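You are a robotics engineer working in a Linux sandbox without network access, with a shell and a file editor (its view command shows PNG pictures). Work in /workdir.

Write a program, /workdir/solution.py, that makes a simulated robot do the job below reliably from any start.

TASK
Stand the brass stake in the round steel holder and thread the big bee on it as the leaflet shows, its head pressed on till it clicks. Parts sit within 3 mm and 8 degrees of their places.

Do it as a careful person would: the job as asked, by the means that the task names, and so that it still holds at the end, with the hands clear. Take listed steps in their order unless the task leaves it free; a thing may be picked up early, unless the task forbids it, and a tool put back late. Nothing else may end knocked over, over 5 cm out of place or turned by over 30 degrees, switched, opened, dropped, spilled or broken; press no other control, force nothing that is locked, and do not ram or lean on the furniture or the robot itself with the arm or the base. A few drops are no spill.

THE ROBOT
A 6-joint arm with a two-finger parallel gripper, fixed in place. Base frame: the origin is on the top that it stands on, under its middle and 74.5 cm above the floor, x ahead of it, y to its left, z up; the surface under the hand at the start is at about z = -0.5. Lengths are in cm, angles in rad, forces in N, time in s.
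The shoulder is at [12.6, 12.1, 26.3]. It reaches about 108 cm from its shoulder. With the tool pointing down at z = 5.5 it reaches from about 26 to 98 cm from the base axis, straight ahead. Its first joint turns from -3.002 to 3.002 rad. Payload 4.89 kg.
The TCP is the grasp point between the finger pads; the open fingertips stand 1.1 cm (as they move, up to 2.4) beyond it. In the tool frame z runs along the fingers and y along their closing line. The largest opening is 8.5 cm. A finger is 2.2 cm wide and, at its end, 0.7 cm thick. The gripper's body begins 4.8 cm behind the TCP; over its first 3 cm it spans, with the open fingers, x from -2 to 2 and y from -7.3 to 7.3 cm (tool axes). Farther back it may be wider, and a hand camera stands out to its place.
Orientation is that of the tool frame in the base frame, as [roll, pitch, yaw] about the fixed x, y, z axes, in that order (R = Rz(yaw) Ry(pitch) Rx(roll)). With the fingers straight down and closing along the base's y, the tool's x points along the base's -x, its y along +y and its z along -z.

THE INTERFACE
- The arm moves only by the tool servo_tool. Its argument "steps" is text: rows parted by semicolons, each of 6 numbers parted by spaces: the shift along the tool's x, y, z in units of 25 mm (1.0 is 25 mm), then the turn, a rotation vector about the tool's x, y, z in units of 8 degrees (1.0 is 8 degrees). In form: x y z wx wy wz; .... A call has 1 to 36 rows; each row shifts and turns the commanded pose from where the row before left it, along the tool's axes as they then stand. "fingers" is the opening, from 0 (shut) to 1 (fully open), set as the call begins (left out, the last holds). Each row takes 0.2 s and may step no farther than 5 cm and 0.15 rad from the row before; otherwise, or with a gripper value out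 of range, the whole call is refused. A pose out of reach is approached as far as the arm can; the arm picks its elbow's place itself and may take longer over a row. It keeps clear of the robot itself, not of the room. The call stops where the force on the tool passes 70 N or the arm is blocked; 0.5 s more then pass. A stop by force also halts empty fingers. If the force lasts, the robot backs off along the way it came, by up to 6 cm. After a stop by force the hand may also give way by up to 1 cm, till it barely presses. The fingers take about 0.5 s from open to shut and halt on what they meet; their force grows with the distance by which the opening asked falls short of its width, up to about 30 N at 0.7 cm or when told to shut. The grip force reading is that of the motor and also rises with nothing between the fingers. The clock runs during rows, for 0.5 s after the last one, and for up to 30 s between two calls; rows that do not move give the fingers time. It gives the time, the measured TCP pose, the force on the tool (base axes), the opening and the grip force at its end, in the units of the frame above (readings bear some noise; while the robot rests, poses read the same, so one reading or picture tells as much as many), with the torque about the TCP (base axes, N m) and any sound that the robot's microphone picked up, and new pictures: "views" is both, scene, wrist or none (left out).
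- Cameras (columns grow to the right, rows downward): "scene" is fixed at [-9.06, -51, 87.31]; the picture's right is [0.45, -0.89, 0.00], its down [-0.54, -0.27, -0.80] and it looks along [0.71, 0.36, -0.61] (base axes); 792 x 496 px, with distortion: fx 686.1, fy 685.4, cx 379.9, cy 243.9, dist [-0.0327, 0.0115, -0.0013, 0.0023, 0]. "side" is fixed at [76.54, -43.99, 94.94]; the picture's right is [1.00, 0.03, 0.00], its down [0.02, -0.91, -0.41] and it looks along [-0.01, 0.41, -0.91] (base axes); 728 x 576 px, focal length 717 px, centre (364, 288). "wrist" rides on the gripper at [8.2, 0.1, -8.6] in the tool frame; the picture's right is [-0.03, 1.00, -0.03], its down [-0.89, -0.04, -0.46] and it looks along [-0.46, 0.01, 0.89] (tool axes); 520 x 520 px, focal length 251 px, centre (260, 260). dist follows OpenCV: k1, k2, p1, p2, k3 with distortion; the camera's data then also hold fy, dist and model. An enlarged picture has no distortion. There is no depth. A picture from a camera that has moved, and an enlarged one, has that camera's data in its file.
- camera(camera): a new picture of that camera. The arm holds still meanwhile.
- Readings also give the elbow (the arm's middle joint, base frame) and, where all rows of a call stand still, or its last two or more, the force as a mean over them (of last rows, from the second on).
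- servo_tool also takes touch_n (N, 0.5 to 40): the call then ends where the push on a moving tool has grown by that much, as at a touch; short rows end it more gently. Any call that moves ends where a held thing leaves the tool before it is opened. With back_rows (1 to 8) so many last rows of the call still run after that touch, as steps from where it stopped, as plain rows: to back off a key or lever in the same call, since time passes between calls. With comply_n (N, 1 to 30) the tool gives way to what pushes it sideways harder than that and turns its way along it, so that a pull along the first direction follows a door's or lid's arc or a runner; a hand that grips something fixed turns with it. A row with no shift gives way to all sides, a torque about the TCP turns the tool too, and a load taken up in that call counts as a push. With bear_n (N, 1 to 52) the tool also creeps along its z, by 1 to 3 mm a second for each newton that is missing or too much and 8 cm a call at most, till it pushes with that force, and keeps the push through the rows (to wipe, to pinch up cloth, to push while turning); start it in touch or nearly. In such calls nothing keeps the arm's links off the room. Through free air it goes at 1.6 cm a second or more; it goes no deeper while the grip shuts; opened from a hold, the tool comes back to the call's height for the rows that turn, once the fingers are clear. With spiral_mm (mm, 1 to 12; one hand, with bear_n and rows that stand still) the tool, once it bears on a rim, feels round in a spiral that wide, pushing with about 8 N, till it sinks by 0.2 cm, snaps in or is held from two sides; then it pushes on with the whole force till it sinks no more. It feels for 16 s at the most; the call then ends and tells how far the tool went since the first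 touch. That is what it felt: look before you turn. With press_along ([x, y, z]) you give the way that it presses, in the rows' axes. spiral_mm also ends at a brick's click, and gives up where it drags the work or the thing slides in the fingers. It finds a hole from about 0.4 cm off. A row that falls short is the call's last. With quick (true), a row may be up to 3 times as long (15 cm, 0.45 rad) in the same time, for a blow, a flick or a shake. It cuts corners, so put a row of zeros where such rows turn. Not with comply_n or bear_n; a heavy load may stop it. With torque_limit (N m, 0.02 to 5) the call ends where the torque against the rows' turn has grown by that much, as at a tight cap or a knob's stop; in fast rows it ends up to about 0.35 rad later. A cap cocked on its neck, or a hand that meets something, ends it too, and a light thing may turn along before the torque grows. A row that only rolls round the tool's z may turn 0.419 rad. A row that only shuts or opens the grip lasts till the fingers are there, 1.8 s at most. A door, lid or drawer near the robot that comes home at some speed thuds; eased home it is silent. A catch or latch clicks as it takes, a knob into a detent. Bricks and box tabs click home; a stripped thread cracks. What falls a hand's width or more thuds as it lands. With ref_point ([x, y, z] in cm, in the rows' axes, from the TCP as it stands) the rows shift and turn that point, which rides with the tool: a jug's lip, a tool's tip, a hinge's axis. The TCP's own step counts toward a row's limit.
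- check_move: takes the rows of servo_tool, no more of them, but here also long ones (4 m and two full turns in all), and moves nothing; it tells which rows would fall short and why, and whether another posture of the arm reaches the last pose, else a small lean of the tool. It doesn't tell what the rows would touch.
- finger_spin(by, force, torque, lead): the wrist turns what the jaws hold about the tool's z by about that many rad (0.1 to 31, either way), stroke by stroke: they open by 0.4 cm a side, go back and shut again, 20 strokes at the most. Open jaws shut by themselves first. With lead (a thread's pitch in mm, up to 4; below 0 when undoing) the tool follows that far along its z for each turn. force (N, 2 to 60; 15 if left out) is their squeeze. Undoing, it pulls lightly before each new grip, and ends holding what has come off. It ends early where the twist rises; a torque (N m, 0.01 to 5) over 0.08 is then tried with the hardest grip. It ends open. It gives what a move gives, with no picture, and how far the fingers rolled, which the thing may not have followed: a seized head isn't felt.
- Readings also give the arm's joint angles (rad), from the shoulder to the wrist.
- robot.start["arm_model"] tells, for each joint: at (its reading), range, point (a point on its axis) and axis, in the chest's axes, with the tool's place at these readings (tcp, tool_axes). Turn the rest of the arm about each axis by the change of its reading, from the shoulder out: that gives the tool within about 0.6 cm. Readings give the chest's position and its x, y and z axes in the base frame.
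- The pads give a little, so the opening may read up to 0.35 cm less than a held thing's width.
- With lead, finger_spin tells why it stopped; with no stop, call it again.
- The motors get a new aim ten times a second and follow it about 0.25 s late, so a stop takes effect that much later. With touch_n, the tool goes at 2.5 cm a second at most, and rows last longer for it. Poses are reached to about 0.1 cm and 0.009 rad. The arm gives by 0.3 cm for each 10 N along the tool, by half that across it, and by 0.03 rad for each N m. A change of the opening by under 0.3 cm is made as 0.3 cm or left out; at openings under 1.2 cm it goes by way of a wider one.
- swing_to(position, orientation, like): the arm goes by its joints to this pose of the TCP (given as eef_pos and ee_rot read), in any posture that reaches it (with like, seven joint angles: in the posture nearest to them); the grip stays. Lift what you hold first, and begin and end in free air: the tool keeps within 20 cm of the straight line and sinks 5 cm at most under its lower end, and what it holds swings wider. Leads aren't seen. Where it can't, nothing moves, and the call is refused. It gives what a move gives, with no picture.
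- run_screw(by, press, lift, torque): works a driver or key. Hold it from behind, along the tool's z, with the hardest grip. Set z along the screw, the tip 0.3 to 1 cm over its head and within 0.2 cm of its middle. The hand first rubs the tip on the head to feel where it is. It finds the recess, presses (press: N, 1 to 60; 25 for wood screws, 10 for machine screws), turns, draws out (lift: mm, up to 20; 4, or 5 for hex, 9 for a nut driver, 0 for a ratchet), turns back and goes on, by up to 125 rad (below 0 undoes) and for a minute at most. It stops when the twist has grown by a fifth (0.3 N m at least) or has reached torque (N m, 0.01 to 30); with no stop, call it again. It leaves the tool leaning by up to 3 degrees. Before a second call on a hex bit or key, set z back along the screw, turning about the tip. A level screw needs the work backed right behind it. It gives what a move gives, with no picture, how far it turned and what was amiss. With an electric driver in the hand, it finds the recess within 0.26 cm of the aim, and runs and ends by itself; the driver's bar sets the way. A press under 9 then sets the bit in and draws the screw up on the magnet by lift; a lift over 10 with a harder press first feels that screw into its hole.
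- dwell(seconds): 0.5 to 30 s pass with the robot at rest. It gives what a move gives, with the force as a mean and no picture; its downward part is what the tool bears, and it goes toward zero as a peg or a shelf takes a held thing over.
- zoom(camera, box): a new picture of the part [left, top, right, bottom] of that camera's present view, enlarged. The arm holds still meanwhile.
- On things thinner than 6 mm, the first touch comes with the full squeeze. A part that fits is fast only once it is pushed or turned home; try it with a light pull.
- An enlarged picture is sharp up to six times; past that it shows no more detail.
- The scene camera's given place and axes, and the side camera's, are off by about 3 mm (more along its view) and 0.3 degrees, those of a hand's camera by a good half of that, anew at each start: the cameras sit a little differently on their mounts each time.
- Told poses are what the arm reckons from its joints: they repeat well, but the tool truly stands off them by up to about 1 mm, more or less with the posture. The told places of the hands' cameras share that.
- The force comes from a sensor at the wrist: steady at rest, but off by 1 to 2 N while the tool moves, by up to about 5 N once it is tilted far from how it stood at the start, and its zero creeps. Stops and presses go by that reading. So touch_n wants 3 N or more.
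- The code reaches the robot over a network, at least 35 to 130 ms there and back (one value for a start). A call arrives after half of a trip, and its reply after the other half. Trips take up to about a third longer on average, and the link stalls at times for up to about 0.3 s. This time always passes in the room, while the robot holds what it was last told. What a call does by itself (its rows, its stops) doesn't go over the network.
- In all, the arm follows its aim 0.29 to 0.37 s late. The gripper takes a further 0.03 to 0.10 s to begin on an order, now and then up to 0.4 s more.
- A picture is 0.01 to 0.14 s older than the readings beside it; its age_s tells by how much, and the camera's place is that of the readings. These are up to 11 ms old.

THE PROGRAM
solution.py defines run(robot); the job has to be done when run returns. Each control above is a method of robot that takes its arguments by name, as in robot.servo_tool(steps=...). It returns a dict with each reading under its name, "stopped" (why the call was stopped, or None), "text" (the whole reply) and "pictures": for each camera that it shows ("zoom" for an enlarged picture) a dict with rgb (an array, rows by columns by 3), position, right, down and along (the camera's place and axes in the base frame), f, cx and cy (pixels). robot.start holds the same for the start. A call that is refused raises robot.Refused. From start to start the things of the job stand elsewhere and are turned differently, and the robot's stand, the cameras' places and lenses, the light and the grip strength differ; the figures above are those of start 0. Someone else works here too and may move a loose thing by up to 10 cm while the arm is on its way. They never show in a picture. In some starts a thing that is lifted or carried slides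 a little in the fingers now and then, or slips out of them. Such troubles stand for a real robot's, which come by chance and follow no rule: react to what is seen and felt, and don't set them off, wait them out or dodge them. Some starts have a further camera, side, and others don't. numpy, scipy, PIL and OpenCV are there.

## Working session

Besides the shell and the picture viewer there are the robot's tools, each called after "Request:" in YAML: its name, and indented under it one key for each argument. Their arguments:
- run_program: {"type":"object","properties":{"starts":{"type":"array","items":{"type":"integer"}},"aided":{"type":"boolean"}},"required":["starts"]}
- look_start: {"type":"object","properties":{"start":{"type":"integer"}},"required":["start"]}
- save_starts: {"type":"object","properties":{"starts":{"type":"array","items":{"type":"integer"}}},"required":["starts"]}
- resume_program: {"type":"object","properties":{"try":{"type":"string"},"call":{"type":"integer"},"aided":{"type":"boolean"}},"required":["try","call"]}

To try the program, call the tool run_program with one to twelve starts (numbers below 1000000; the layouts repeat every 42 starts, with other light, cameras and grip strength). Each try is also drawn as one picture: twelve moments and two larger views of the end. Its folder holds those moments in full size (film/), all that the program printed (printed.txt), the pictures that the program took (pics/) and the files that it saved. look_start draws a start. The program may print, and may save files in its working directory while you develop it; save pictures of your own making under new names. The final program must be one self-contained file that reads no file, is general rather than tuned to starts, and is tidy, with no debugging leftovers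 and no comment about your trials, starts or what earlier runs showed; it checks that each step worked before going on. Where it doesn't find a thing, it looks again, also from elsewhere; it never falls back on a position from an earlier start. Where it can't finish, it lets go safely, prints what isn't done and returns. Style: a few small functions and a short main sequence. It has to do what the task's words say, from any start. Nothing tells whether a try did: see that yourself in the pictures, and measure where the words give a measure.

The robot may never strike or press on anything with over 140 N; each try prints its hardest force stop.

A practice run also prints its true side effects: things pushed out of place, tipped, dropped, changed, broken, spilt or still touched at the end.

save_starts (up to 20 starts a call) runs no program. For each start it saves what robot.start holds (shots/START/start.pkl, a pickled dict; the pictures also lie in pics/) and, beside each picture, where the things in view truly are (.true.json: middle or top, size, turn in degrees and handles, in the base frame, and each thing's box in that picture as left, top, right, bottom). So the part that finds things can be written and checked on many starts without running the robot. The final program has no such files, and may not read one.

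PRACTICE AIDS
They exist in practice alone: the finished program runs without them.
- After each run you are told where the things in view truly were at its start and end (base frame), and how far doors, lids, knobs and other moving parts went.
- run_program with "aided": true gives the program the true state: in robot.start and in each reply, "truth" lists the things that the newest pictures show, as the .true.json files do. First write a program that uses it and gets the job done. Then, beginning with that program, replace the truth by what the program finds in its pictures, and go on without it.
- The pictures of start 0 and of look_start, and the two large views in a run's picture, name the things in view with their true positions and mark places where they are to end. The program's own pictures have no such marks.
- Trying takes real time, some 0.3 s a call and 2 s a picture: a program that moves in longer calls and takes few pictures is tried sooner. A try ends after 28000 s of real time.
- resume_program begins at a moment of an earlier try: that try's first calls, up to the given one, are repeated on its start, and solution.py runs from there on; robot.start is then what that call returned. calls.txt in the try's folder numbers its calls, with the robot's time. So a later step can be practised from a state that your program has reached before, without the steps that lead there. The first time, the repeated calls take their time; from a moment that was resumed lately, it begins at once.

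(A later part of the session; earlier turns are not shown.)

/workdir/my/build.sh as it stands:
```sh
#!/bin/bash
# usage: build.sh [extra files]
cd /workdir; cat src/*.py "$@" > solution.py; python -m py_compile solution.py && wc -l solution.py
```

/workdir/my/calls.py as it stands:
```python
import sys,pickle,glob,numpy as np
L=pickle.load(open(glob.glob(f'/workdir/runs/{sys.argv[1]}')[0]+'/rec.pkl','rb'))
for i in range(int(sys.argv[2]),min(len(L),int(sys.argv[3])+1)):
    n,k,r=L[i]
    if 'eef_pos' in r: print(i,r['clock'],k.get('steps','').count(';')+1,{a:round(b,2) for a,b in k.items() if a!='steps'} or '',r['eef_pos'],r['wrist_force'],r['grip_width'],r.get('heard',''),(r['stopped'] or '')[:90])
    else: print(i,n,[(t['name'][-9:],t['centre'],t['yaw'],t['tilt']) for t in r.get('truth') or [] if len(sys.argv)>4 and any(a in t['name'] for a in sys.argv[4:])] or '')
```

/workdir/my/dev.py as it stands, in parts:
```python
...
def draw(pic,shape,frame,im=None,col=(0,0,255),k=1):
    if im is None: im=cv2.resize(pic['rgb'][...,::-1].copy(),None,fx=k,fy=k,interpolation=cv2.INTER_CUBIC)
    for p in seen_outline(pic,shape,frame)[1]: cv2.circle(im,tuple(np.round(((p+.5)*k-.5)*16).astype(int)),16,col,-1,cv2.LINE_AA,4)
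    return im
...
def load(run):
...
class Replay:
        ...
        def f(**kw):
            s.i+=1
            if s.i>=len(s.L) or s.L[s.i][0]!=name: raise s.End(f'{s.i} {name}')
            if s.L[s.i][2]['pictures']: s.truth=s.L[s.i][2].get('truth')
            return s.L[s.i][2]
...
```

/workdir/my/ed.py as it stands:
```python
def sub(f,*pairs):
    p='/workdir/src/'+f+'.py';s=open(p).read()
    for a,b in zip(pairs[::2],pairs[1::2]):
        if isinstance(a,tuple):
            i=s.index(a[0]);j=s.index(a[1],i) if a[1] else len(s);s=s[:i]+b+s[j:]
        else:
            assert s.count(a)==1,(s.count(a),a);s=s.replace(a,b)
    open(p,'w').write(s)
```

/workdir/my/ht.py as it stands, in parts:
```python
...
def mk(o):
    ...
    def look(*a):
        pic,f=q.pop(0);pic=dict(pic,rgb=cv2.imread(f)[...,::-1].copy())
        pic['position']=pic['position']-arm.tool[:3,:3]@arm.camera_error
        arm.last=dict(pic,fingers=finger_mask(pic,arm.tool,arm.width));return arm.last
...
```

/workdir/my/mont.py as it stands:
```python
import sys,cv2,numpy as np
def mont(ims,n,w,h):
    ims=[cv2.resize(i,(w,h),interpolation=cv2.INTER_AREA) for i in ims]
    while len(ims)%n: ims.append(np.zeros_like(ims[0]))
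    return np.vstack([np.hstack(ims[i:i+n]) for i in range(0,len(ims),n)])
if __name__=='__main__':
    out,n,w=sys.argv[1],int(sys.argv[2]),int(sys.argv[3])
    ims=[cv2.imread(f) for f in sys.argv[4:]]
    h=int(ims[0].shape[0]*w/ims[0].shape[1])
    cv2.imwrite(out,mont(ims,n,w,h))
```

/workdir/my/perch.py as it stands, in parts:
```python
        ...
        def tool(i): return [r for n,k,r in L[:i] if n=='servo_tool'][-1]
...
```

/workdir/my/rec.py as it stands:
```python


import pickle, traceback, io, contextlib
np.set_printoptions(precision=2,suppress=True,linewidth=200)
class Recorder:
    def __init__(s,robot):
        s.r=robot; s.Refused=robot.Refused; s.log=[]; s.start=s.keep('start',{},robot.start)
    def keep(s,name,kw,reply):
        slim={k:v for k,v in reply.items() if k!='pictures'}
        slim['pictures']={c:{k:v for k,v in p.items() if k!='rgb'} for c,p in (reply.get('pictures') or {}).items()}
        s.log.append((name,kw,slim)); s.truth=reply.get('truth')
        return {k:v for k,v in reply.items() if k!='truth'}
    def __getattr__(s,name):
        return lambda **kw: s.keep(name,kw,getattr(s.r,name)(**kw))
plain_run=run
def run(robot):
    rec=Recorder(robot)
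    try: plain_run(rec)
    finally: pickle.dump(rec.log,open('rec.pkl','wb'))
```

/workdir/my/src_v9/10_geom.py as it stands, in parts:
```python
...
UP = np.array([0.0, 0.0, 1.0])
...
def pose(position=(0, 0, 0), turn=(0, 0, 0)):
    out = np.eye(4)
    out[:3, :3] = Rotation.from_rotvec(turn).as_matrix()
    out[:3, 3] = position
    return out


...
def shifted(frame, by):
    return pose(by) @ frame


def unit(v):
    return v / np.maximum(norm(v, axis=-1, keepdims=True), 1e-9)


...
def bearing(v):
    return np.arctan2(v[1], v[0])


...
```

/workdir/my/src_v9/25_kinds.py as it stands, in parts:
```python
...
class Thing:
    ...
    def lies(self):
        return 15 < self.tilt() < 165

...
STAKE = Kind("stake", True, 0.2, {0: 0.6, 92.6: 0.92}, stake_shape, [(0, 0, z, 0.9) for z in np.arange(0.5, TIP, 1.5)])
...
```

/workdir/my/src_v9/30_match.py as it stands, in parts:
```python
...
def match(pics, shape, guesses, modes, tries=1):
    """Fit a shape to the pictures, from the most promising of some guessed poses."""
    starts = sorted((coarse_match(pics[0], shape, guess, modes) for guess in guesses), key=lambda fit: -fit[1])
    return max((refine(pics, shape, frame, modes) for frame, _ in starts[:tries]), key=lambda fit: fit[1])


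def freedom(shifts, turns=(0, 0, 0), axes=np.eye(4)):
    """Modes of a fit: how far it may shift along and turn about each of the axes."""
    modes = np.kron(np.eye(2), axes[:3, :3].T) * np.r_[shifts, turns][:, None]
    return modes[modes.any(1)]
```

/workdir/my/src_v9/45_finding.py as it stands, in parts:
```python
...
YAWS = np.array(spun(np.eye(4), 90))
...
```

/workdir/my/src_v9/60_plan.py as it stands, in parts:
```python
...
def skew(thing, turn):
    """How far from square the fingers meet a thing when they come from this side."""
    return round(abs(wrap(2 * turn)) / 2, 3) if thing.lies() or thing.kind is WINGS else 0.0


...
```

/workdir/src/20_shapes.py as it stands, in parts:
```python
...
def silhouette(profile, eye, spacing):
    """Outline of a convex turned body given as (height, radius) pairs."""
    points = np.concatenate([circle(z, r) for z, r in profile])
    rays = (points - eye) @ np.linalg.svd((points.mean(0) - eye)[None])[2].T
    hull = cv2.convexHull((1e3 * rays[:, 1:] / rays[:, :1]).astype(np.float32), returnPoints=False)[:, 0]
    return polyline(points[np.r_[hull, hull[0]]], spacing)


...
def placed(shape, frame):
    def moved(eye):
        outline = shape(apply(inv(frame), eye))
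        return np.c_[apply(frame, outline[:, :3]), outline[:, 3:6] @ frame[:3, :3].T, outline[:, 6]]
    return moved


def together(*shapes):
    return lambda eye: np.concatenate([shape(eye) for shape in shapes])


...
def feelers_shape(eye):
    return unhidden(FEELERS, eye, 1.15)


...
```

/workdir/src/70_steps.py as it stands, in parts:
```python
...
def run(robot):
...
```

View /workdir/my/o.png

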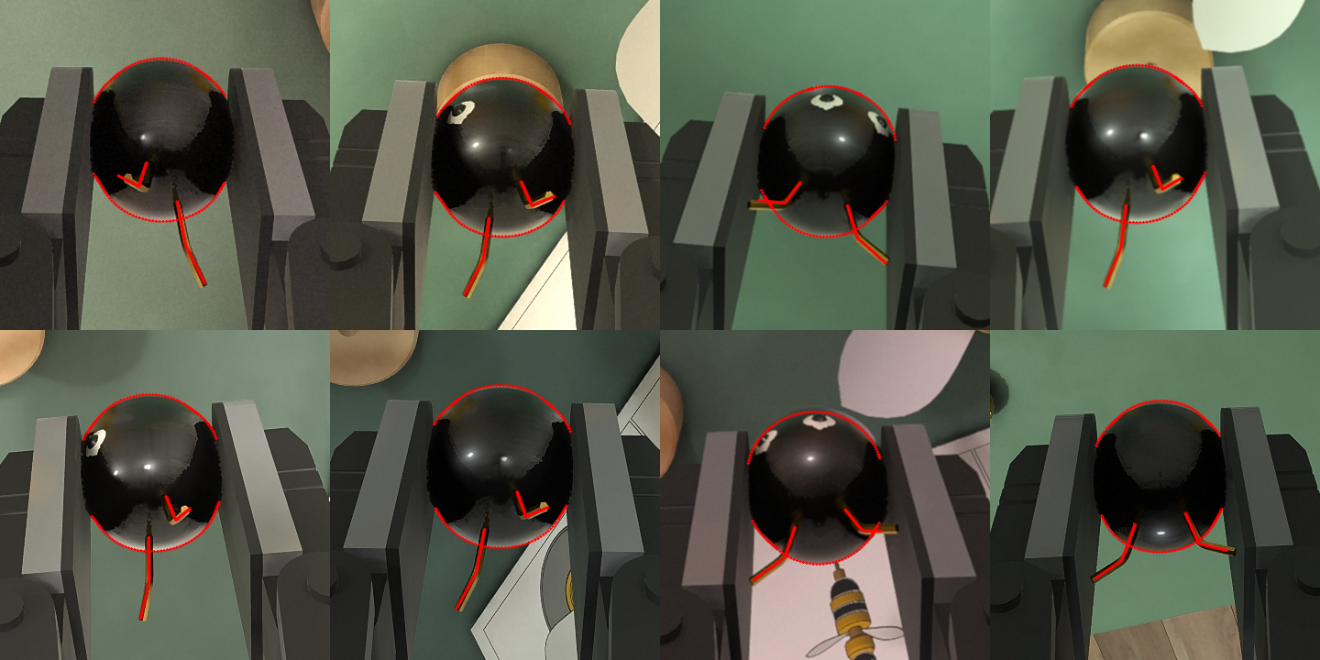

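```bash
cd /workdir/my; cat > ht3.py <<'EOF'
from ht import *
S=[]
for o in D:
    arm,q=mk(o);t=o['t']
    F=pose(np.array(t['centre'])-.62*UP,np.radians(t['yaw'])*UP);H=inv(arm.tool)@F;H[1,3]=0
    q.append((o['pic'],o['file']));S.append((arm.look(),arm.tool@H))
def side_on(lim):
    def shape(eye):
        o=feelers_shape(eye);return o[norm(np.cross(o[:,3:6],unit(o[:,:3]-eye)),axis=1)>lim]
    return shape
def ev(v):
    shape,tilt,depth,tries=v;shape=head_shape if shape=='head' else side_on(shape);rng=np.random.default_rng(0);R=[]
    for pic,true in S:
        for e in (0,1,-1,8,-8,20):
            head=shifted(true@pose(turn=np.radians(e)*UP),rng.normal(0,.06,3))
            modes = np.r_[np.kron((1, 0), [0.2 * pic["right"], 0.4 * pic["down"],depth*pic['along']]), freedom((0, 0, 0), (tilt, tilt, 0.1), head)]
            seen,q=match([pic],shape,head@YAWS[np.arange(-7,8)],modes,tries=tries)
            _,q0=match([pic],shape,[head],modes[:-1])
            R.append((e,np.degrees(bearing((inv(true)@seen)[:3,0])),q-q0))
    R=np.array(R);s=str(v)
    for name,acc in [('all',R[:,2]>-9)]+[('q%.2f'%d,R[:,2]>d) for d in (.03,.06,.1)]+[('d%d'%d,abs(R[:,1]-R[:,0])>d) for d in (4,)]:
        E=abs(np.where(acc,R[:,1],R[:,0]));z=abs(R[:,0])<2
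        s+='\n   %s small rms %.2f max %.1f >4:%d | big rms %.2f max %.1f >6:%d'%(name,np.sqrt((E[z]**2).mean()),E[z].max(),(E[z]>4).sum(),np.sqrt((E[~z]**2).mean()),E[~z].max(),(E[~z]>6).sum())
    return s
for l in mp.Pool(2).imap(ev,eval(sys.argv[1])): print(l,flush=True)
EOF
time python ht3.py "[(0,.03,1e-3,4),(0,.06,.3,4),(.55,.03,1e-3,4),(.55,.06,.3,4),('head',.04,.1,6),(0,.06,.3,8)]"
```

```text
(0, 0.03, 0.001, 4)
   all small rms 1.50 max 4.0 >4:0 | big rms 1.54 max 4.3 >6:0
   q0.03 small rms 1.24 max 4.0 >4:0 | big rms 1.54 max 4.3 >6:0
   q0.06 small rms 1.17 max 4.0 >4:0 | big rms 1.85 max 8.0 >6:3
   q0.10 small rms 1.01 max 4.0 >4:0 | big rms 2.21 max 8.0 >6:7
   d4 small rms 0.94 max 4.0 >4:0 | big rms 1.71 max 8.0 >6:2
(0, 0.06, 0.3, 4)
   all small rms 1.81 max 7.1 >4:9 | big rms 1.99 max 7.0 >6:6
   q0.03 small rms 1.47 max 7.1 >4:6 | big rms 2.41 max 8.0 >6:11
   q0.06 small rms 1.32 max 7.1 >4:3 | big rms 2.87 max 20.0 >6:12
   q0.10 small rms 1.17 max 7.1 >4:2 | big rms 3.06 max 20.0 >6:15
   d4 small rms 1.54 max 7.1 >4:8 | big rms 2.08 max 8.0 >6:7
(0.55, 0.03, 0.001, 4)
   all small rms 3.30 max 17.8 >4:19 | big rms 3.17 max 18.1 >6:7
   q0.03 small rms 2.76 max 17.8 >4:12 | big rms 3.21 max 18.1 >6:8
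   q0.06 small rms 2.56 max 17.8 >4:9 | big rms 3.54 max 18.1 >6:15
   q0.10 small rms 2.40 max 17.8 >4:7 | big rms 3.77 max 18.1 >6:24
   d4 small rms 2.98 max 17.8 >4:16 | big rms 3.19 max 18.1 >6:8
(0.55, 0.06, 0.3, 4)
   all small rms 4.17 max 21.1 >4:22 | big rms 4.00 max 19.2 >6:13
   q0.03 small rms 3.92 max 21.1 >4:15 | big rms 4.21 max 19.2 >6:18
   q0.06 small rms 3.41 max 19.6 >4:11 | big rms 4.47 max 19.2 >6:25
   q0.10 small rms 2.48 max 17.9 >4:7 | big rms 4.74 max 19.2 >6:37
   d4 small rms 3.94 max 21.1 >4:19 | big rms 4.06 max 19.2 >6:15
('head', 0.04, 0.1, 6)
   all small rms 2.19 max 13.9 >4:10 | big rms 1.96 max 5.6 >6:0
   q0.03 small rms 1.39 max 4.5 >4:3 | big rms 2.13 max 8.0 >6:2
   q0.06 small rms 1.20 max 4.5 >4:2 | big rms 2.30 max 8.0 >6:4
   q0.10 small rms 0.92 max 3.6 >4:0 | big rms 3.67 max 8.0 >6:27
   d4 small rms 1.69 max 13.9 >4:6 | big rms 2.22 max 8.0 >6:4
(0, 0.06, 0.3, 8)
   all small rms 2.01 max 7.1 >4:12 | big rms 2.16 max 7.4 >6:8
   q0.03 small rms 1.63 max 7.1 >4:8 | big rms 2.49 max 8.0 >6:12
   q0.06 small rms 1.44 max 7.1 >4:4 | big rms 2.93 max 20.0 >6:13
   q0.10 small rms 1.17 max 7.1 >4:2 | big rms 3.12 max 20.0 >6:16
   d4 small rms 1.78 max 7.1 >4:11 | big rms 2.27 max 8.0 >6:9
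real	2m3.988s
user	3m33.514s
sys	0m4.580s
```

```bash
cd /workdir/my; cat > t2.py <<'EOF'
from dev import *
import dev
R=Replay('048_start317');f=dev.turn_by_feelers;K=[]
def g(pic,head):
    r=f(pic,head);K.append((R.i,{k:v for k,v in pic.items() if isinstance(k,str)},head));print(R.i,np.degrees(bearing(head[:3,0])),np.degrees(bearing(r[:3,0])),head[:3,2:].T,[t for t in R.truth if 'head' in t['name']]);return r
dev.turn_by_feelers=g
dev.run(R);pickle.dump(K,open('k317.pkl','wb'))
i,pic,head=K[-1]
modes = np.r_[np.kron((1, 0), [0.2 * pic["right"], 0.5 * pic["down"]]), freedom((0, 0, 0), (0.03, 0.03, 0.1), head)]
ims=[draw(pic,head_shape,head)]
for G in (head@YAWS[np.arange(-8,9)],[head]):
    seen,q=match([pic],feelers_shape,G,modes,tries=4);print(q,np.degrees(bearing(seen[:3,0])));ims.append(draw(pic,head_shape,seen))
cv2.imwrite('o.png',np.hstack([cv2.resize(i[60:400,100:420],None,fx=1.4,fy=1.4) for i in ims]))
EOF
time python t2.py
```

```text
54 -105.257769410812 -105.2752331253505 [[ -0.965   0.263  -0.004]
 [ 90.003 -19.526   3.3  ]] [{'name': 'bee head', 'centre': [89.3, -19.3, 3.2], 'size': [2.4, 2.4, 3.4], 'yaw': -106.0, 'tilt': 90, 'foot_top_z': [2.0, 4.5]}]
70 168.0576995169373 167.7198742513683 [[  0.001  -0.001   1.   ]
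 [ 90.016 -19.486   3.067]] [{'name': 'bee head', 'centre': [90.0, -19.5, 3.8], 'size': [2.4, 2.4, 3.4], 'yaw': 167.0, 'tilt': 1, 'foot_top_z': [2.1, 5.5]}]
239 -19.92950594267164 -12.774016419943978 [[  0.01   -0.034   0.999]
 [ 84.525 -15.041  20.5  ]] [{'name': 'bee head', 'centre': [84.5, -15.0, 21.1], 'size': [2.4, 2.4, 3.4], 'yaw': -20.0, 'tilt': 3, 'foot_top_z': [19.3, 22.9]}]
0.7870370370370371 -12.77564396153147
0.6759259259259259 -19.503078855895374
real	1m5.805s
user	1m25.232s
sys	0m2.255s
```

View /workdir/my/o.png

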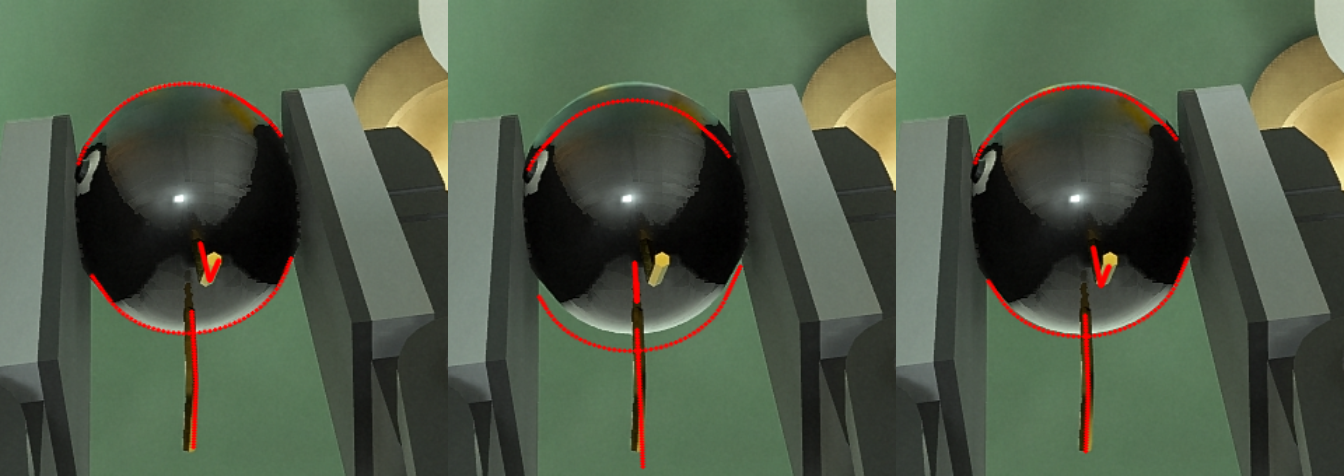

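```bash
cd /workdir/my; python - <<'EOF'
s=open('ht3.py').read()
s=s.replace("def side_on","K=pickle.load(open('k317.pkl','rb'));S+=[K[-1][1:]]*3\ndef side_on")
a=s.index("            modes = np.r_");b=s.index("            seen,q=")
s=s[:a]+'''            head,_=match([pic],skull_shape,[head],np.kron((1,0),[0.2*pic['right'],.5*pic['down']]))
            modes = np.r_[np.kron((1, 0), [depth[0] * pic["right"], depth[1] * pic["down"]]), freedom((0, 0, 0), (tilt, tilt, 0.1), head)]
'''+s[b:]
open('ht4.py','w').write(s)
EOF
time python ht4.py "[(0,.03,(.1,.05),4),(0,0,(.15,.1),4),(0,0,(.1,.1),4),(0,.02,(.15,.1),3),(0,0,(.15,.05),3),(0,0,(.15,.1),1)]"
```

```text
(0, 0.03, (0.1, 0.05), 4)
   all small rms 1.77 max 9.9 >4:8 | big rms 1.78 max 10.4 >6:1
   q0.03 small rms 1.60 max 9.9 >4:5 | big rms 1.78 max 10.4 >6:1
   q0.06 small rms 1.27 max 5.2 >4:2 | big rms 1.87 max 10.4 >6:2
   q0.10 small rms 1.09 max 5.2 >4:2 | big rms 2.19 max 10.4 >6:6
   d4 small rms 1.46 max 9.9 >4:6 | big rms 1.98 max 10.4 >6:4
(0, 0, (0.15, 0.1), 4)
   all small rms 1.98 max 8.9 >4:8 | big rms 1.85 max 6.0 >6:0
   q0.03 small rms 1.73 max 8.9 >4:5 | big rms 1.99 max 8.0 >6:2
   q0.06 small rms 1.53 max 8.9 >4:3 | big rms 2.08 max 8.0 >6:3
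   q0.10 small rms 1.28 max 5.9 >4:2 | big rms 2.44 max 8.0 >6:8
   d4 small rms 1.53 max 8.9 >4:7 | big rms 2.02 max 8.0 >6:3
(0, 0, (0.1, 0.1), 4)
   all small rms 2.06 max 8.9 >4:10 | big rms 1.99 max 7.7 >6:3
   q0.03 small rms 1.74 max 8.9 >4:6 | big rms 2.13 max 8.0 >6:5
   q0.06 small rms 1.57 max 8.9 >4:4 | big rms 2.21 max 8.0 >6:6
   q0.10 small rms 1.38 max 5.8 >4:3 | big rms 2.55 max 8.0 >6:11
   d4 small rms 1.59 max 8.9 >4:8 | big rms 2.11 max 8.0 >6:5
(0, 0.02, (0.15, 0.1), 3)
   all small rms 1.63 max 4.7 >4:5 | big rms 1.57 max 4.6 >6:0
   q0.03 small rms 1.32 max 4.7 >4:2 | big rms 1.65 max 8.0 >6:1
   q0.06 small rms 1.24 max 4.1 >4:1 | big rms 1.85 max 8.0 >6:3
   q0.10 small rms 1.10 max 4.1 >4:1 | big rms 2.18 max 8.0 >6:7
   d4 small rms 1.08 max 4.7 >4:3 | big rms 1.65 max 8.0 >6:1
(0, 0, (0.15, 0.05), 3)
   all small rms 2.45 max 13.1 >4:15 | big rms 2.35 max 13.1 >6:2
   q0.03 small rms 1.91 max 10.3 >4:8 | big rms 2.40 max 13.1 >6:3
   q0.06 small rms 1.82 max 10.3 >4:7 | big rms 2.47 max 13.1 >6:4
   q0.10 small rms 1.58 max 10.0 >4:5 | big rms 2.62 max 13.1 >6:8
   d4 small rms 2.11 max 13.1 >4:12 | big rms 2.45 max 13.1 >6:4
(0, 0, (0.15, 0.1), 1)
   all small rms 2.00 max 5.0 >4:9 | big rms 1.94 max 5.0 >6:0
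   q0.03 small rms 1.46 max 5.0 >4:3 | big rms 2.07 max 8.0 >6:2
   q0.06 small rms 1.30 max 5.0 >4:2 | big rms 2.22 max 8.0 >6:4
   q0.10 small rms 1.14 max 4.6 >4:1 | big rms 2.70 max 8.0 >6:11
   d4 small rms 1.40 max 5.0 >4:6 | big rms 2.05 max 8.0 >6:2
real	1m37.122s
user	2m53.460s
sys	0m4.911s
```

```bash
cd /workdir/my; python - <<'EOF'
for f in ('ht3.py','ht4.py'):
    s=open(f).read()
    if 'k317' not in s: s=s.replace("def side_on","K=pickle.load(open('k317.pkl','rb'));S+=[K[-1][1:]]*3\ndef side_on")
    s=s.replace("def ev(v)",'''def ends(r): return together(*(placed(lambda eye: silhouette([(0,r),(.575,r)],eye,.02),pose((.61*x,0,1.89),(0,1.02*x,0))) for x in (1,-1)))
def inner(eye):
    o=feelers_shape(eye);return o[o[:,2]<1.85]
def ev(v)''').replace("else side_on(shape)","else ends(.055) if shape=='ends' else together(ends(.055),inner) if shape=='both' else side_on(shape)")
    open(f,'w').write(s)
EOF
time python ht3.py "[('ends',.03,1e-3,4),('both',.03,1e-3,4)]";  python ht4.py "[('ends',.02,(.15,.1),3),('both',.02,(.15,.1),3)]"
```

```text
('ends', 0.03, 0.001, 4)
   all small rms 2.04 max 10.0 >4:7 | big rms 1.95 max 8.8 >6:6
   q0.03 small rms 1.79 max 9.3 >4:6 | big rms 1.93 max 8.8 >6:6
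   q0.06 small rms 1.73 max 9.3 >4:6 | big rms 2.00 max 8.8 >6:7
   q0.10 small rms 1.40 max 9.3 >4:3 | big rms 2.08 max 8.8 >6:8
   d4 small rms 1.87 max 10.0 >4:6 | big rms 1.91 max 8.8 >6:6
('both', 0.03, 0.001, 4)
   all small rms 1.46 max 9.0 >4:3 | big rms 1.32 max 8.3 >6:2
   q0.03 small rms 1.18 max 9.0 >4:2 | big rms 1.57 max 8.3 >6:4
   q0.06 small rms 0.96 max 4.6 >4:1 | big rms 1.57 max 8.3 >6:4
   q0.10 small rms 0.91 max 4.6 >4:1 | big rms 1.78 max 8.3 >6:6
   d4 small rms 1.30 max 9.0 >4:3 | big rms 1.41 max 8.3 >6:3
('ends', 0.02, (0.15, 0.1), 3)
   all small rms 1.69 max 11.5 >4:5 | big rms 2.08 max 11.4 >6:5
   q0.03 small rms 1.46 max 11.5 >4:4 | big rms 2.07 max 11.2 >6:6
   q0.06 small rms 1.41 max 11.5 >4:4 | big rms 2.05 max 11.2 >6:6
   q0.10 small rms 0.96 max 4.8 >4:1 | big rms 2.21 max 11.2 >6:8
   d4 small rms 1.50 max 11.5 >4:4 | big rms 1.96 max 11.2 >6:5
('both', 0.02, (0.15, 0.1), 3)
   all small rms 1.10 max 4.0 >4:0 | big rms 1.67 max 9.1 >6:5
   q0.03 small rms 0.98 max 4.0 >4:0 | big rms 1.74 max 9.0 >6:6
   q0.06 small rms 0.92 max 4.0 >4:0 | big rms 1.83 max 9.0 >6:7
   q0.10 small rms 0.90 max 4.0 >4:0 | big rms 1.85 max 9.0 >6:7
   d4 small rms 0.93 max 4.0 >4:0 | big rms 1.63 max 9.0 >6:5
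real	1m27.747s
user	2m28.788s
sys	0m4.833s
```

```bash
cd /workdir/my; sed -i "s/else side_on(shape)/else together(ends(.055),feelers_shape) if shape=='plus' else side_on(shape)/" ht4.py; time python ht4.py "[('both',.03,(.15,.1),6),('both',.02,(.15,.15),6),('plus',.03,(.15,.1),4),('plus',.02,(.15,.15),6)]" | grep -v q0
```

```text
('both', 0.03, (0.15, 0.1), 6)
   all small rms 1.13 max 9.0 >4:1 | big rms 1.52 max 9.3 >6:3
   d4 small rms 1.09 max 9.0 >4:1 | big rms 1.48 max 9.0 >6:3
('both', 0.02, (0.15, 0.15), 6)
   all small rms 1.61 max 9.4 >4:4 | big rms 1.60 max 9.4 >6:3
   d4 small rms 1.49 max 9.4 >4:4 | big rms 1.67 max 9.4 >6:4
('plus', 0.03, (0.15, 0.1), 4)
   all small rms 1.11 max 4.3 >4:2 | big rms 1.03 max 3.9 >6:0
   d4 small rms 0.92 max 4.3 >4:1 | big rms 1.03 max 3.9 >6:0
('plus', 0.02, (0.15, 0.15), 6)
   all small rms 1.26 max 4.5 >4:3 | big rms 1.17 max 4.2 >6:0
   d4 small rms 0.94 max 4.5 >4:2 | big rms 1.28 max 8.0 >6:1
real	2m11.139s
user	3m51.294s
sys	0m4.943s
```

```bash
cd /workdir/my; python - <<'EOF'
from ed import sub
sub('70_steps',('    modes = np.r_[np.kron((1, 0), [0.2','    return head @ pose(turn=bearing'),'''    across = np.kron((1, 0), [pic["right"], pic["down"]])
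    skull, _ = match([pic], skull_shape, [head], across * [[0.2], [0.5]])
    modes = np.r_[across * [[0.15], [0.1]], freedom((0, 0, 0), (0.03, 0.03, 0.1), head)]
    seen, quality = match([pic], together(feelers_shape, feeler_ends_shape), skull @ YAWS[np.arange(-7, 8)], modes, 4)
''')
sub('20_shapes','''head_shape = together(skull_shape, feelers_shape)
''','''feeler_ends_shape = together(*(placed(lambda eye: silhouette([(0, 0.055), (0.575, 0.055)], eye, 0.02),
                                      pose((0.61 * x, 0, 1.89), (0, 1.02 * x, 0))) for x in (1, -1)))
head_shape = together(skull_shape, feelers_shape)
''')
EOF
python ht.py -q; time python plantest.py
```

```text
1 030_start113 404 tilt 2 lean 1 [2.  2.  2.  2.  1.8]
15 031_start124 215 tilt 2 lean 2 [-3.  -4.3 -2.9 -4.2 -3.6]
32 047_start300 300 tilt 2 lean 1 [2.1 2.1 1.9 2.2 2.1]
37 047_start305 210 tilt 1 lean 1 [-2.5 -1.5 -1.5 -2.4 -2.3]
38 047_start306 198 tilt 3 lean 2 [4.  4.  4.  3.9 2.1]
53 048_start320 217 tilt 1 lean 1 [-2.1 -2.1 -2.1 -2.  -2. ]
rms [1.25 1.29 1.2  1.29 1.19]
[15 38 32 53  1 14 44 42]
0 16s h:50>-40 ||
1 17s h:50>-40 ||
2 12s h:0>0 -40>50 ||
3 18s h:-30>60 ||
4 16s h:-30>60 ||
5 17s h:35>35s70 -40>50 |||Y:40>40 
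6 16s h:-30>60 ||
7 7s h:50>-40 ||S:-30>-30 ||Y:30>30 |Y:30>30 |Y:30>30 |P:30>30 |B:30>30 |H:30>30 
8 15s h:-30>60 ||
9 17s h:-30>60 ||
10 19s h:0>0 -40>50 ||
11 18s h:0>0 50>-40 ||
12 18s p:45>45s20 ||
13 13s h:-40>50 ||
14 17s h:40>40s70 50>-40 ||
15 14s h:-30>60 ||
16 15s h:-30>60 ||
17 19s h:0>0 50>-40 ||
18 16s h:-40>50 ||
19 19s h:10>10 -40>50 ||
20 17s h:-10>-10s10 -40>50 ||
21 9s h:-30>60 ||
22 15s h:50>-40 ||
23 18s h:0>0 -40>50 ||
24 16s h:-40>50 ||
25 16s y:20>20 |p:20>20 |h:-30>60 ||
26 17s h:50>-40 ||
27 10s h:-30>60 ||
28 17s h:-40>50 ||
29 16s h:-30>60 ||
30 18s h:-40>50 ||
31 18s h:-30>60 ||
32 15s h:-30>60 |||Y:35>35 
33 18s h:-30>60 ||
34 15s h:10>10 50>-40 ||
35 20s p:30>30s20 |h:-30>60 ||
36 15s h:55>-35 ||
37 17s h:-40>50 ||
38 27s p:0>0 |b:0>0 |h:0>0 50>-40 ||
39 18s h:-30>60 ||
40 18s h:-30>60 ||
41 9s h:50>-40 ||
42 17s h:50>-40 ||
43 17s h:50>-40 ||
44 12s h:0>0 -40>50 ||
45 17s h:-30>60 ||
46 15s h:-30>60 ||
47 20s h:10>10 -40>50 ||
84 18s h:50>-40 ||
85 19s h:-30>60 ||
1000 18s h:10>10 50>-40 ||
1001 22s p:30>30s20 |h:-30>60 ||
50000 20s h:-10>-10s10 -40>50 ||
50001 7s h:-30>60 ||S:-30>-30 |
real	7m43.132s
user	14m54.797s
sys	0m5.497s
```

```bash
cd /workdir/my; python calls.py 047_start308 47 58 head; python - <<'EOF'
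import glob,pickle
for p in sorted(glob.glob('/workdir/runs/0[2-9]*/rec.pkl')):
    L=pickle.load(open(p,'rb'));T={}
    for i,(n,k,r) in enumerate(L):
        for t in r.get('truth') or []: T[t['name']]=t
        h=T.get('bee head')
        if k.get('fingers')==0 and h and 2.55<r['grip_width'] and sum((a-b)**2 for a,b in zip(h['centre'],r['eef_pos']))<9:
            print(p[14:-8],i,[(e[2]['grip_width'],e[2]['eef_pos'][2]) for e in L[i:i+6] if 'eef_pos' in e[2]],open(p[:-7]+'printed.txt').read()[:100].replace('\n',' '))
EOF
cat > t1.py <<'EOF'
from dev import *
ims=[]
L=load('047_start308')
for i in (47,53,60):
    ims.append(cv2.resize(L[i][2]['pictures']['zoom']['rgb'][...,::-1],(400,400)))
cv2.imwrite('/workdir/my/o.png',np.hstack(ims))
EOF
python t1.py
```

```text
47 zoom [('bee head', [109.6, -7.6, 0.6], 173.0, 90)]
48 70.3 2  [108.16, -7.64, 5.4] [-0.3, 0.9, 0.1] 7.44  
49 72.6 2 {'touch_n': 5} [108.21, -7.6, 1.94] [-0.6, 0.9, -0.1] 7.44  
50 74.1 2 {'fingers': 0.0} [108.21, -7.59, 1.9] [-0.4, 0.7, 0.8] 3.19  
51 75.8 5  [108.21, -7.59, 5.42] [-0.5, 1.0, -0.2] 3.19  
52 82.3 29  [70.38, 0.19, 3.92] [0.1, -1.1, -0.5] 3.19  
53 zoom [('bee head', [68.9, -0.2, 2.6], 19.0, 88)]
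54 83.6 2  [70.49, 0.22, 3.94] [0.3, -0.6, -0.1] 3.19  
55 85.4 2 {'touch_n': 4} [70.51, 0.22, 1.86] [-0.4, -0.8, 1.3] 3.19  
56 86.7 2 {'fingers': 0.55} [70.48, 0.21, 1.77] [-0.3, -0.8, 0.4] 4.71  
57 88.6 6  [70.42, 0.33, 6.18] [0.5, -1.2, -0.5] 4.71  
58 91.2 8  [70.41, 0.41, 30.99] [0.1, -0.4, -0.5] 4.71  
020_start14 47 [(3.17, 1.96), (3.17, 5.42), (3.17, 30.99), (3.17, 5.65), (3.17, 4.81)] 
020_start5 61 [(3.2, 1.95), (3.2, 5.36), (3.2, 31.01), (3.2, 5.83), (3.2, 4.89)] Setback: the stake slipped out of the fingers. Setback: the barrel bead is not seen in its place. Se
022_start16 41 [(3.55, 2.51), (3.55, 6.02), (2.55, 4.52), (2.55, 4.52), (2.55, 2.75)] 
047_start308 50 [(3.19, 1.9), (3.19, 5.42), (3.19, 3.92), (3.19, 3.94), (3.19, 1.86)] 
048_start308 47 [(3.19, 1.91), (3.19, 5.33), (0.0, 12.37), (3.88, 12.39), (3.88, 30.97), (3.88, 30.96)] Setback: the head slipped out of the fingers. Not done: the head is not to be found. Not in place: h
```

View /workdir/my/o.png

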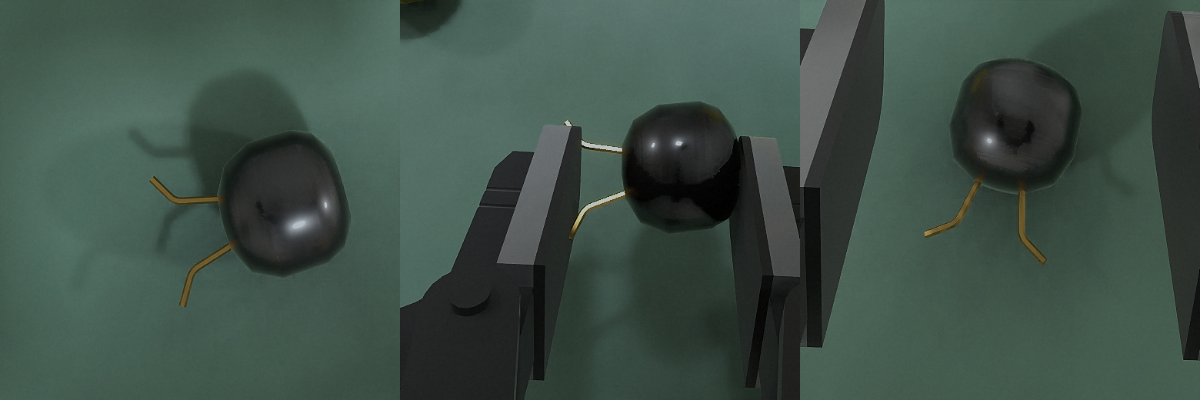

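```bash
cd /workdir/my; python - <<'EOF'
from ed import sub
sub('60_plan','if thing.lies() and kind is not STAKE and sin > 0.45:','if thing.lies() and kind is not STAKE and sin > 0.45 and not skew(thing, turn):')
EOF
python plantest.py 5 14; cd ..; my/build.sh my/rec.py
```

```text
5 19s h:35>35s70 -40>50 |||Y:40>40 
14 20s h:40>40s70 50>-40 ||
1371 solution.py
```

Request:
run_program:
  starts: [308,14,5,350,322,323]
  aided: true

```text
start 308: the program ran to its end; ended at 420 s after 251 calls; force stops 0; side effects: none; picture: runs/049_start308/film.png
truly, at the start (base frame, cm): round steel holder middle [86.3, -10.8, 1.1], turned 156.0 degrees; brass stake middle [94.5, -11.6, 8.0], turned -15.0 degrees; tapered tail bead middle [77.8, -8.0, 0.4], turned -145.0 degrees; flat bead middle [67.8, -23.0, -0.1], turned 26.0 degrees; flat bead middle [79.0, 1.5, -0.1], turned -161.0 degrees; flat bead middle [69.1, -11.7, -0.1], turned -88.0 degrees; pair of large wings middle [94.3, -26.9, 0.0], turned 173.0 degrees; barrel bead middle [97.2, -1.9, 0.2], turned -152.0 degrees; bee head middle [109.6, -7.6, 0.6], turned 173.0 degrees; cutter leaflet middle [46.9, 23.3, 12.6], turned -10.0 degrees; round punch middle [34.8, 8.7, 2.4], turned -10.0 degrees; can strip middle [52.1, 5.0, 0.6], turned -19.0 degrees; strip rest middle [52.1, 5.0, 0.0], turned -19.0 degrees; round punch middle [34.0, 4.2, 2.4], turned -10.0 degrees; round punch middle [33.3, -0.4, 2.4], turned -10.0 degrees; cutter die middle [48.7, -5.8, 1.9], turned -1.0 degrees
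truly, at the end (base frame, cm): round steel holder middle [86.3, -10.8, 1.1], turned 156.0 degrees; brass stake middle [86.5, -11.0, 7.9], turned -25.0 degrees; tapered tail bead middle [86.5, -11.0, 7.9], turned -143.0 degrees; flat bead middle [86.5, -11.0, 9.5], turned 36.0 degrees; flat bead middle [86.5, -11.0, 10.6], turned -167.0 degrees; flat bead middle [86.5, -11.0, 11.7], turned -88.0 degrees; pair of large wings middle [86.3, -11.8, 12.8], turned 160.0 degrees; barrel bead middle [86.6, -11.1, 14.1], turned -63.0 degrees; bee head middle [86.7, -11.2, 16.6], turned 157.0 degrees; wooden stake rest middle [94.5, -11.6, 0.9], turned -1.0 degrees; bee leaflet middle [96.3, 14.9, 12.6], turned -8.0 degrees; thumb nut middle [64.7, -7.5, 0.1], turned 124.0 degrees; thumb nut middle [63.6, -14.9, 0.1], turned 30.0 degrees

start 14: the program ran to its end; ended at 420 s after 251 calls; force stops 0; side effects: none; picture: runs/049_start14/film.png
truly, at the start (base frame, cm): round steel holder middle [86.3, -10.8, 1.0], turned 156.0 degrees; brass stake middle [94.5, -11.6, 7.9], turned -15.0 degrees; tapered tail bead middle [77.8, -8.0, 0.3], turned -145.0 degrees; flat bead middle [67.8, -23.0, -0.2], turned 26.0 degrees; flat bead middle [79.0, 1.5, -0.2], turned -161.0 degrees; flat bead middle [69.1, -11.7, -0.2], turned -88.0 degrees; pair of large wings middle [94.3, -26.9, -0.1], turned 173.0 degrees; barrel bead middle [97.2, -1.9, 0.1], turned -152.0 degrees; bee head middle [109.6, -7.6, 0.5], turned 173.0 degrees; cutter die middle [48.7, -5.8, 1.8], turned -1.0 degrees; guide plate middle [49.8, -17.2, 0.0], turned -15.0 degrees; round punch middle [31.8, -9.4, 2.3], turned -10.0 degrees; round punch middle [32.5, -4.9, 2.3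], turned -10.0 degrees; round punch middle [31.0, -14.0, 2.3], turned -10.0 degrees; round punch middle [33.3, -0.4, 2.3], turned -10.0 degrees; can strip middle [52.1, 5.0, 0.5], turned -19.0 degrees
truly, at the end (base frame, cm): round steel holder middle [86.3, -10.8, 1.0], turned 156.0 degrees; brass stake middle [86.2, -10.6, 7.9], turned -24.0 degrees; tapered tail bead middle [86.2, -10.5, 7.9], turned -143.0 degrees; flat bead middle [86.1, -10.5, 11.6], turned 47.0 degrees; flat bead middle [86.1, -10.5, 10.5], turned -159.0 degrees; flat bead middle [86.2, -10.5, 9.4], turned -89.0 degrees; pair of large wings middle [86.4, -9.6, 12.7], turned -20.0 degrees; barrel bead middle [86.1, -10.4, 14.0], turned -61.0 degrees; bee head middle [86.1, -10.3, 16.5], turned -20.0 degrees; wooden stake rest middle [94.5, -11.7, 0.8], turned -1.0 degrees; bee leaflet middle [96.3, 14.9, 12.5], turned -8.0 degrees; thumb nut middle [63.6, -14.9, 0.0], turned 30.0 degrees; thumb nut middle [64.7, -7.5, 0.0], turned 124.0 degrees

start 5: the program ran to its end; ended at 556 s after 326 calls; force stops 0; side effects: none; picture: runs/049_start5/film.png
truly, at the start (base frame, cm): round steel holder middle [88.9, 12.3, 1.0], turned -91.0 degrees; brass stake middle [101.6, 3.8, 7.9], turned 4.0 degrees; tapered tail bead middle [78.0, 9.5, 0.3], turned 78.0 degrees; flat bead middle [94.7, -10.4, -0.2], turned 35.0 degrees; flat bead middle [80.7, -7.5, -0.2], turned -64.0 degrees; flat bead middle [108.8, 2.4, -0.2], turned 160.0 degrees; pair of large wings middle [87.4, 2.3, -0.1], turned -12.0 degrees; barrel bead middle [87.4, -9.9, 0.1], turned -6.0 degrees; bee head middle [107.5, 13.9, 0.5], turned 46.0 degrees; cutter leaflet middle [49.9,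 32.9, 12.5], turned -5.0 degrees; can strip middle [54.5, 15.6, 0.5], turned -16.0 degrees; strip rest middle [54.5, 15.6, -0.1], turned -16.0 degrees; round punch middle [39.0, 17.3, 2.3], turned -5.0 degrees; round punch middle [38.7, 12.7, 2.3], turned -5.0 degrees; round punch middle [38.3, 8.2, 2.3], turned -5.0 degrees; cutter die middle [57.3, 4.7, 1.8], turned -7.0 degrees
truly, at the end (base frame, cm): round steel holder middle [88.9, 12.3, 1.0], turned -91.0 degrees; brass stake middle [88.8, 12.5, 7.9], turned 12.0 degrees; tapered tail bead middle [88.8, 12.6, 7.8], turned 77.0 degrees; flat bead middle [88.7, 12.7, 11.6], turned 54.0 degrees; flat bead middle [88.7, 12.6, 10.5], turned -4.0 degrees; flat bead middle [88.7, 12.6, 9.4], turned -103.0 degrees; pair of large wings middle [88.7, 13.5, 12.7], turned -1.0 degrees; barrel bead middle [88.6, 12.8, 14.0], turned 12.0 degrees; bee head middle [88.6, 12.8, 16.5], turned -1.0 degrees; bee leaflet middle [102.7, 28.9, 12.5], turned -5.0 degrees; wooden stake rest middle [101.6, 3.9, 0.8], turned -43.0 degrees; thumb nut middle [71.5, 9.6, 0.0], turned 68.0 degrees; thumb nut middle [73.0, 2.0, 0.0], turned 58.0 degrees
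Setback: the black flat bead is no longer where it was seen.

start 350: the program ran to its end; ended at 437 s after 250 calls; force stops 0; side effects: none; picture: runs/049_start350/film.png
truly, at the start (base frame, cm): round steel holder middle [86.3, -10.8, 1.4], turned 156.0 degrees; brass stake middle [94.5, -11.6, 8.3], turned -15.0 degrees; tapered tail bead middle [77.8, -8.0, 0.7], turned -145.0 degrees; flat bead middle [67.8, -23.0, 0.2], turned 26.0 degrees; flat bead middle [79.0, 1.5, 0.2], turned -161.0 degrees; flat bead middle [69.1, -11.7, 0.2], turned -88.0 degrees; pair of large wings middle [94.3, -26.9, 0.3], turned 173.0 degrees; barrel bead middle [97.2, -1.9, 0.5], turned -152.0 degrees; bee head middle [109.6, -7.6, 0.9], turned 173.0 degrees; cutter die middle [48.7, -5.8, 2.2], turned -1.0 degrees; round punch middle [31.8, -9.4, 2.7], turned -10.0 degrees; round punch middle [32.5, -4.9, 2.7], turned -10.0 degrees; round punch middle [31.0, -14.0, 2.7], turned -10.0 degrees; guide plate middle [49.8, -17.2, 0.4], turned -15.0 degrees; round punch middle [33.3, -0.4, 2.7], turned -10.0 degrees; round punch middle [34.0, 4.2, 2.7], turned -10.0 degrees
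truly, at the end (base frame, cm): round steel holder middle [86.3, -10.8, 1.4], turned 156.0 degrees; brass stake middle [86.4, -10.6, 8.3], turned -25.0 degrees; tapered tail bead middle [86.4, -10.6, 8.2], turned -142.0 degrees; flat bead middle [86.4, -10.5, 9.8], turned 36.0 degrees; flat bead middle [86.4, -10.5, 10.9], turned -170.0 degrees; flat bead middle [86.4, -10.5, 12.0], turned -78.0 degrees; pair of large wings middle [86.8, -9.7, 13.1], turned -20.0 degrees; barrel bead middle [86.4, -10.4, 14.4], turned -61.0 degrees; bee head middle [86.6, -10.3, 16.9], turned -20.0 degrees; wooden stake rest middle [94.4, -11.8, 1.2], turned 0.0 degrees; bee leaflet middle [96.3, 14.9, 12.9], turned -8.0 degrees; thumb nut middle [64.7, -7.5, 0.4], turned 124.0 degrees; thumb nut middle [63.6, -14.9, 0.4], turned 30.0 degrees

start 322: the program ran to its end; ended at 371 s after 236 calls; force stops 0; side effects: none; picture: runs/049_start322/film.png
truly, at the start (base frame, cm): round steel holder middle [74.4, -10.0, 0.9], turned 129.0 degrees; brass stake middle [94.5, -0.1, 7.8], turned -11.0 degrees; tapered tail bead middle [59.1, -16.8, 0.2], turned 32.0 degrees; flat bead middle [100.7, -6.3, -0.3], turned -142.0 degrees; flat bead middle [87.5, -16.0, -0.3], turned 171.0 degrees; flat bead middle [83.0, 2.1, -0.3], turned 135.0 degrees; pair of large wings middle [68.3, 3.1, -0.2], turned 140.0 degrees; barrel bead middle [78.4, -2.1, 0.0], turned -63.0 degrees; bee head middle [86.9, -22.5, 0.4], turned -83.0 degrees; guide plate middle [42.3, -13.3, -0.1], turned -16.0 degrees; cutter die middle [44.0, -1.8, 1.7], turned -10.0 degrees; round punch middle [25.9, -10.1, 2.2], turned -11.0 degrees; round punch middle [26.8, -5.6, 2.2],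 turned -11.0 degrees; thumb nut middle [62.6, -10.5, -0.1], turned 64.0 degrees; round punch middle [27.7, -1.1, 2.2], turned -11.0 degrees; round punch middle [28.6, 3.4, 2.2], turned -11.0 degrees
truly, at the end (base frame, cm): round steel holder middle [74.4, -10.0, 0.9], turned 129.0 degrees; brass stake middle [74.4, -10.2, 7.8], turned -21.0 degrees; tapered tail bead middle [74.4, -10.3, 7.8], turned 34.0 degrees; flat bead middle [74.4, -10.3, 9.3], turned -25.0 degrees; flat bead middle [74.5, -10.4, 10.4], turned 171.0 degrees; flat bead middle [74.5, -10.4, 11.5], turned 126.0 degrees; pair of large wings middle [74.2, -11.2, 12.6], turned 160.0 degrees; barrel bead middle [74.5, -10.5, 13.9], turned -94.0 degrees; bee head middle [74.5, -10.5, 16.4], turned 160.0 degrees; thumb nut middle [62.6, -10.5, -0.1], turned 64.0 degrees; thumb nut middle [63.8, -0.3, -0.1], turned 63.0 degrees; wooden stake rest middle [94.5, -0.2, 0.7], turned -11.0 degrees; bee leaflet middle [89.6, 17.8, 12.4], turned -9.0 degrees; guide plate middle [42.3, -13.3, -0.1], turned -16.0 degrees

start 323: the program ran to its end; ended at 443 s after 275 calls; force stops 0; side effects: none; picture: runs/049_start323/film.png
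truly, at the start (base frame, cm): round steel holder middle [26.1, -57.0, 1.2], turned -54.0 degrees; brass stake middle [27.3, -68.8, 8.1], turned -96.0 degrees; tapered tail bead middle [15.6, -54.9, 0.5], turned -50.0 degrees; flat bead middle [5.2, -52.4, 0.0], turned 92.0 degrees; flat bead middle [16.4, -68.3, 0.0], turned -136.0 degrees; flat bead middle [20.5, -48.3, 0.0], turned 78.0 degrees; pair of large wings middle [21.3, -83.3, 0.1], turned 160.0 degrees; barrel bead middle [31.1, -78.1, 0.3], turned 57.0 degrees; bee head middle [27.8, -46.1, 0.7], turned 75.0 degrees; thumb nut middle [20.3, -40.0, 0.2], turned -14.0 degrees; can strip middle [24.6, -28.3, 0.7], turned -80.0 degrees; strip rest middle [24.6, -28.3, 0.1], turned -80.0 degrees; cutter die middle [12.6, -30.5, 2.0], turned -85.0 degrees; thumb nut middle [8.1, -44.8, 0.2], turned 53.0 degrees; cutter leaflet middle [38.5, -15.6, 12.7], turned -77.0 degrees; guide plate middle [2.5, -33.7, 0.2], turned -96.0 degrees
truly, at the end (base frame, cm): round steel holder middle [26.1, -57.0, 1.2], turned -54.0 degrees; brass stake middle [26.1, -57.2, 8.1], turned -95.0 degrees; tapered tail bead middle [26.1, -57.2, 8.1], turned -43.0 degrees; flat bead middle [26.1, -57.3, 9.6], turned 123.0 degrees; flat bead middle [26.1, -57.3, 10.7], turned -127.0 degrees; flat bead middle [26.1, -57.3, 11.8], turned 88.0 degrees; pair of large wings middle [25.3, -57.5, 13.0], turned 100.0 degrees; barrel bead middle [26.1, -57.4, 14.2], turned 57.0 degrees; bee head middle [26.2, -57.5, 16.7], turned 99.0 degrees; wooden stake rest middle [27.2, -68.9, 1.0], turned -109.0 degrees; bee leaflet middle [49.4, -69.8, 12.7], turned -78.0 degrees; thumb nut middle [20.3, -40.0, 0.2], turned -14.0 degrees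; thumb nut middle [8.1, -44.8, 0.2], turned 53.0 degrees
Setback: the head is no longer where it was seen.
```

```bash
cd /workdir; cp -r src my/src_v10; my/build.sh; awk 'length>120{print FILENAME": "FNR}' solution.py; python -m pyflakes solution.py 2>&1 | head; grep -n -i -E "truth|pickle|open\(|debug|start [0-9]|trial" solution.py; grep -n "print(" solution.py; python - <<'EOF'
import re,ast
s=open('/workdir/solution.py').read()
t=ast.parse(s)
names=[n.name for n in ast.walk(t) if isinstance(n,(ast.FunctionDef,ast.ClassDef))]+[x.id for n in t.body if isinstance(n,ast.Assign) for x in ast.walk(n.targets[0]) if isinstance(x,ast.Name)]
print([n for n in names if len(re.findall(r'\b'+n+r'\b',s))<2])
EOF
```

```text
1352 solution.py
python3.13: No module named pyflakes
1335:            print(f"Setback: {trouble}.")
1350:        print(f"Not done: {reason}. Not in place: {', '.join(kind.name for kind in to_do)}.")
['run']
```

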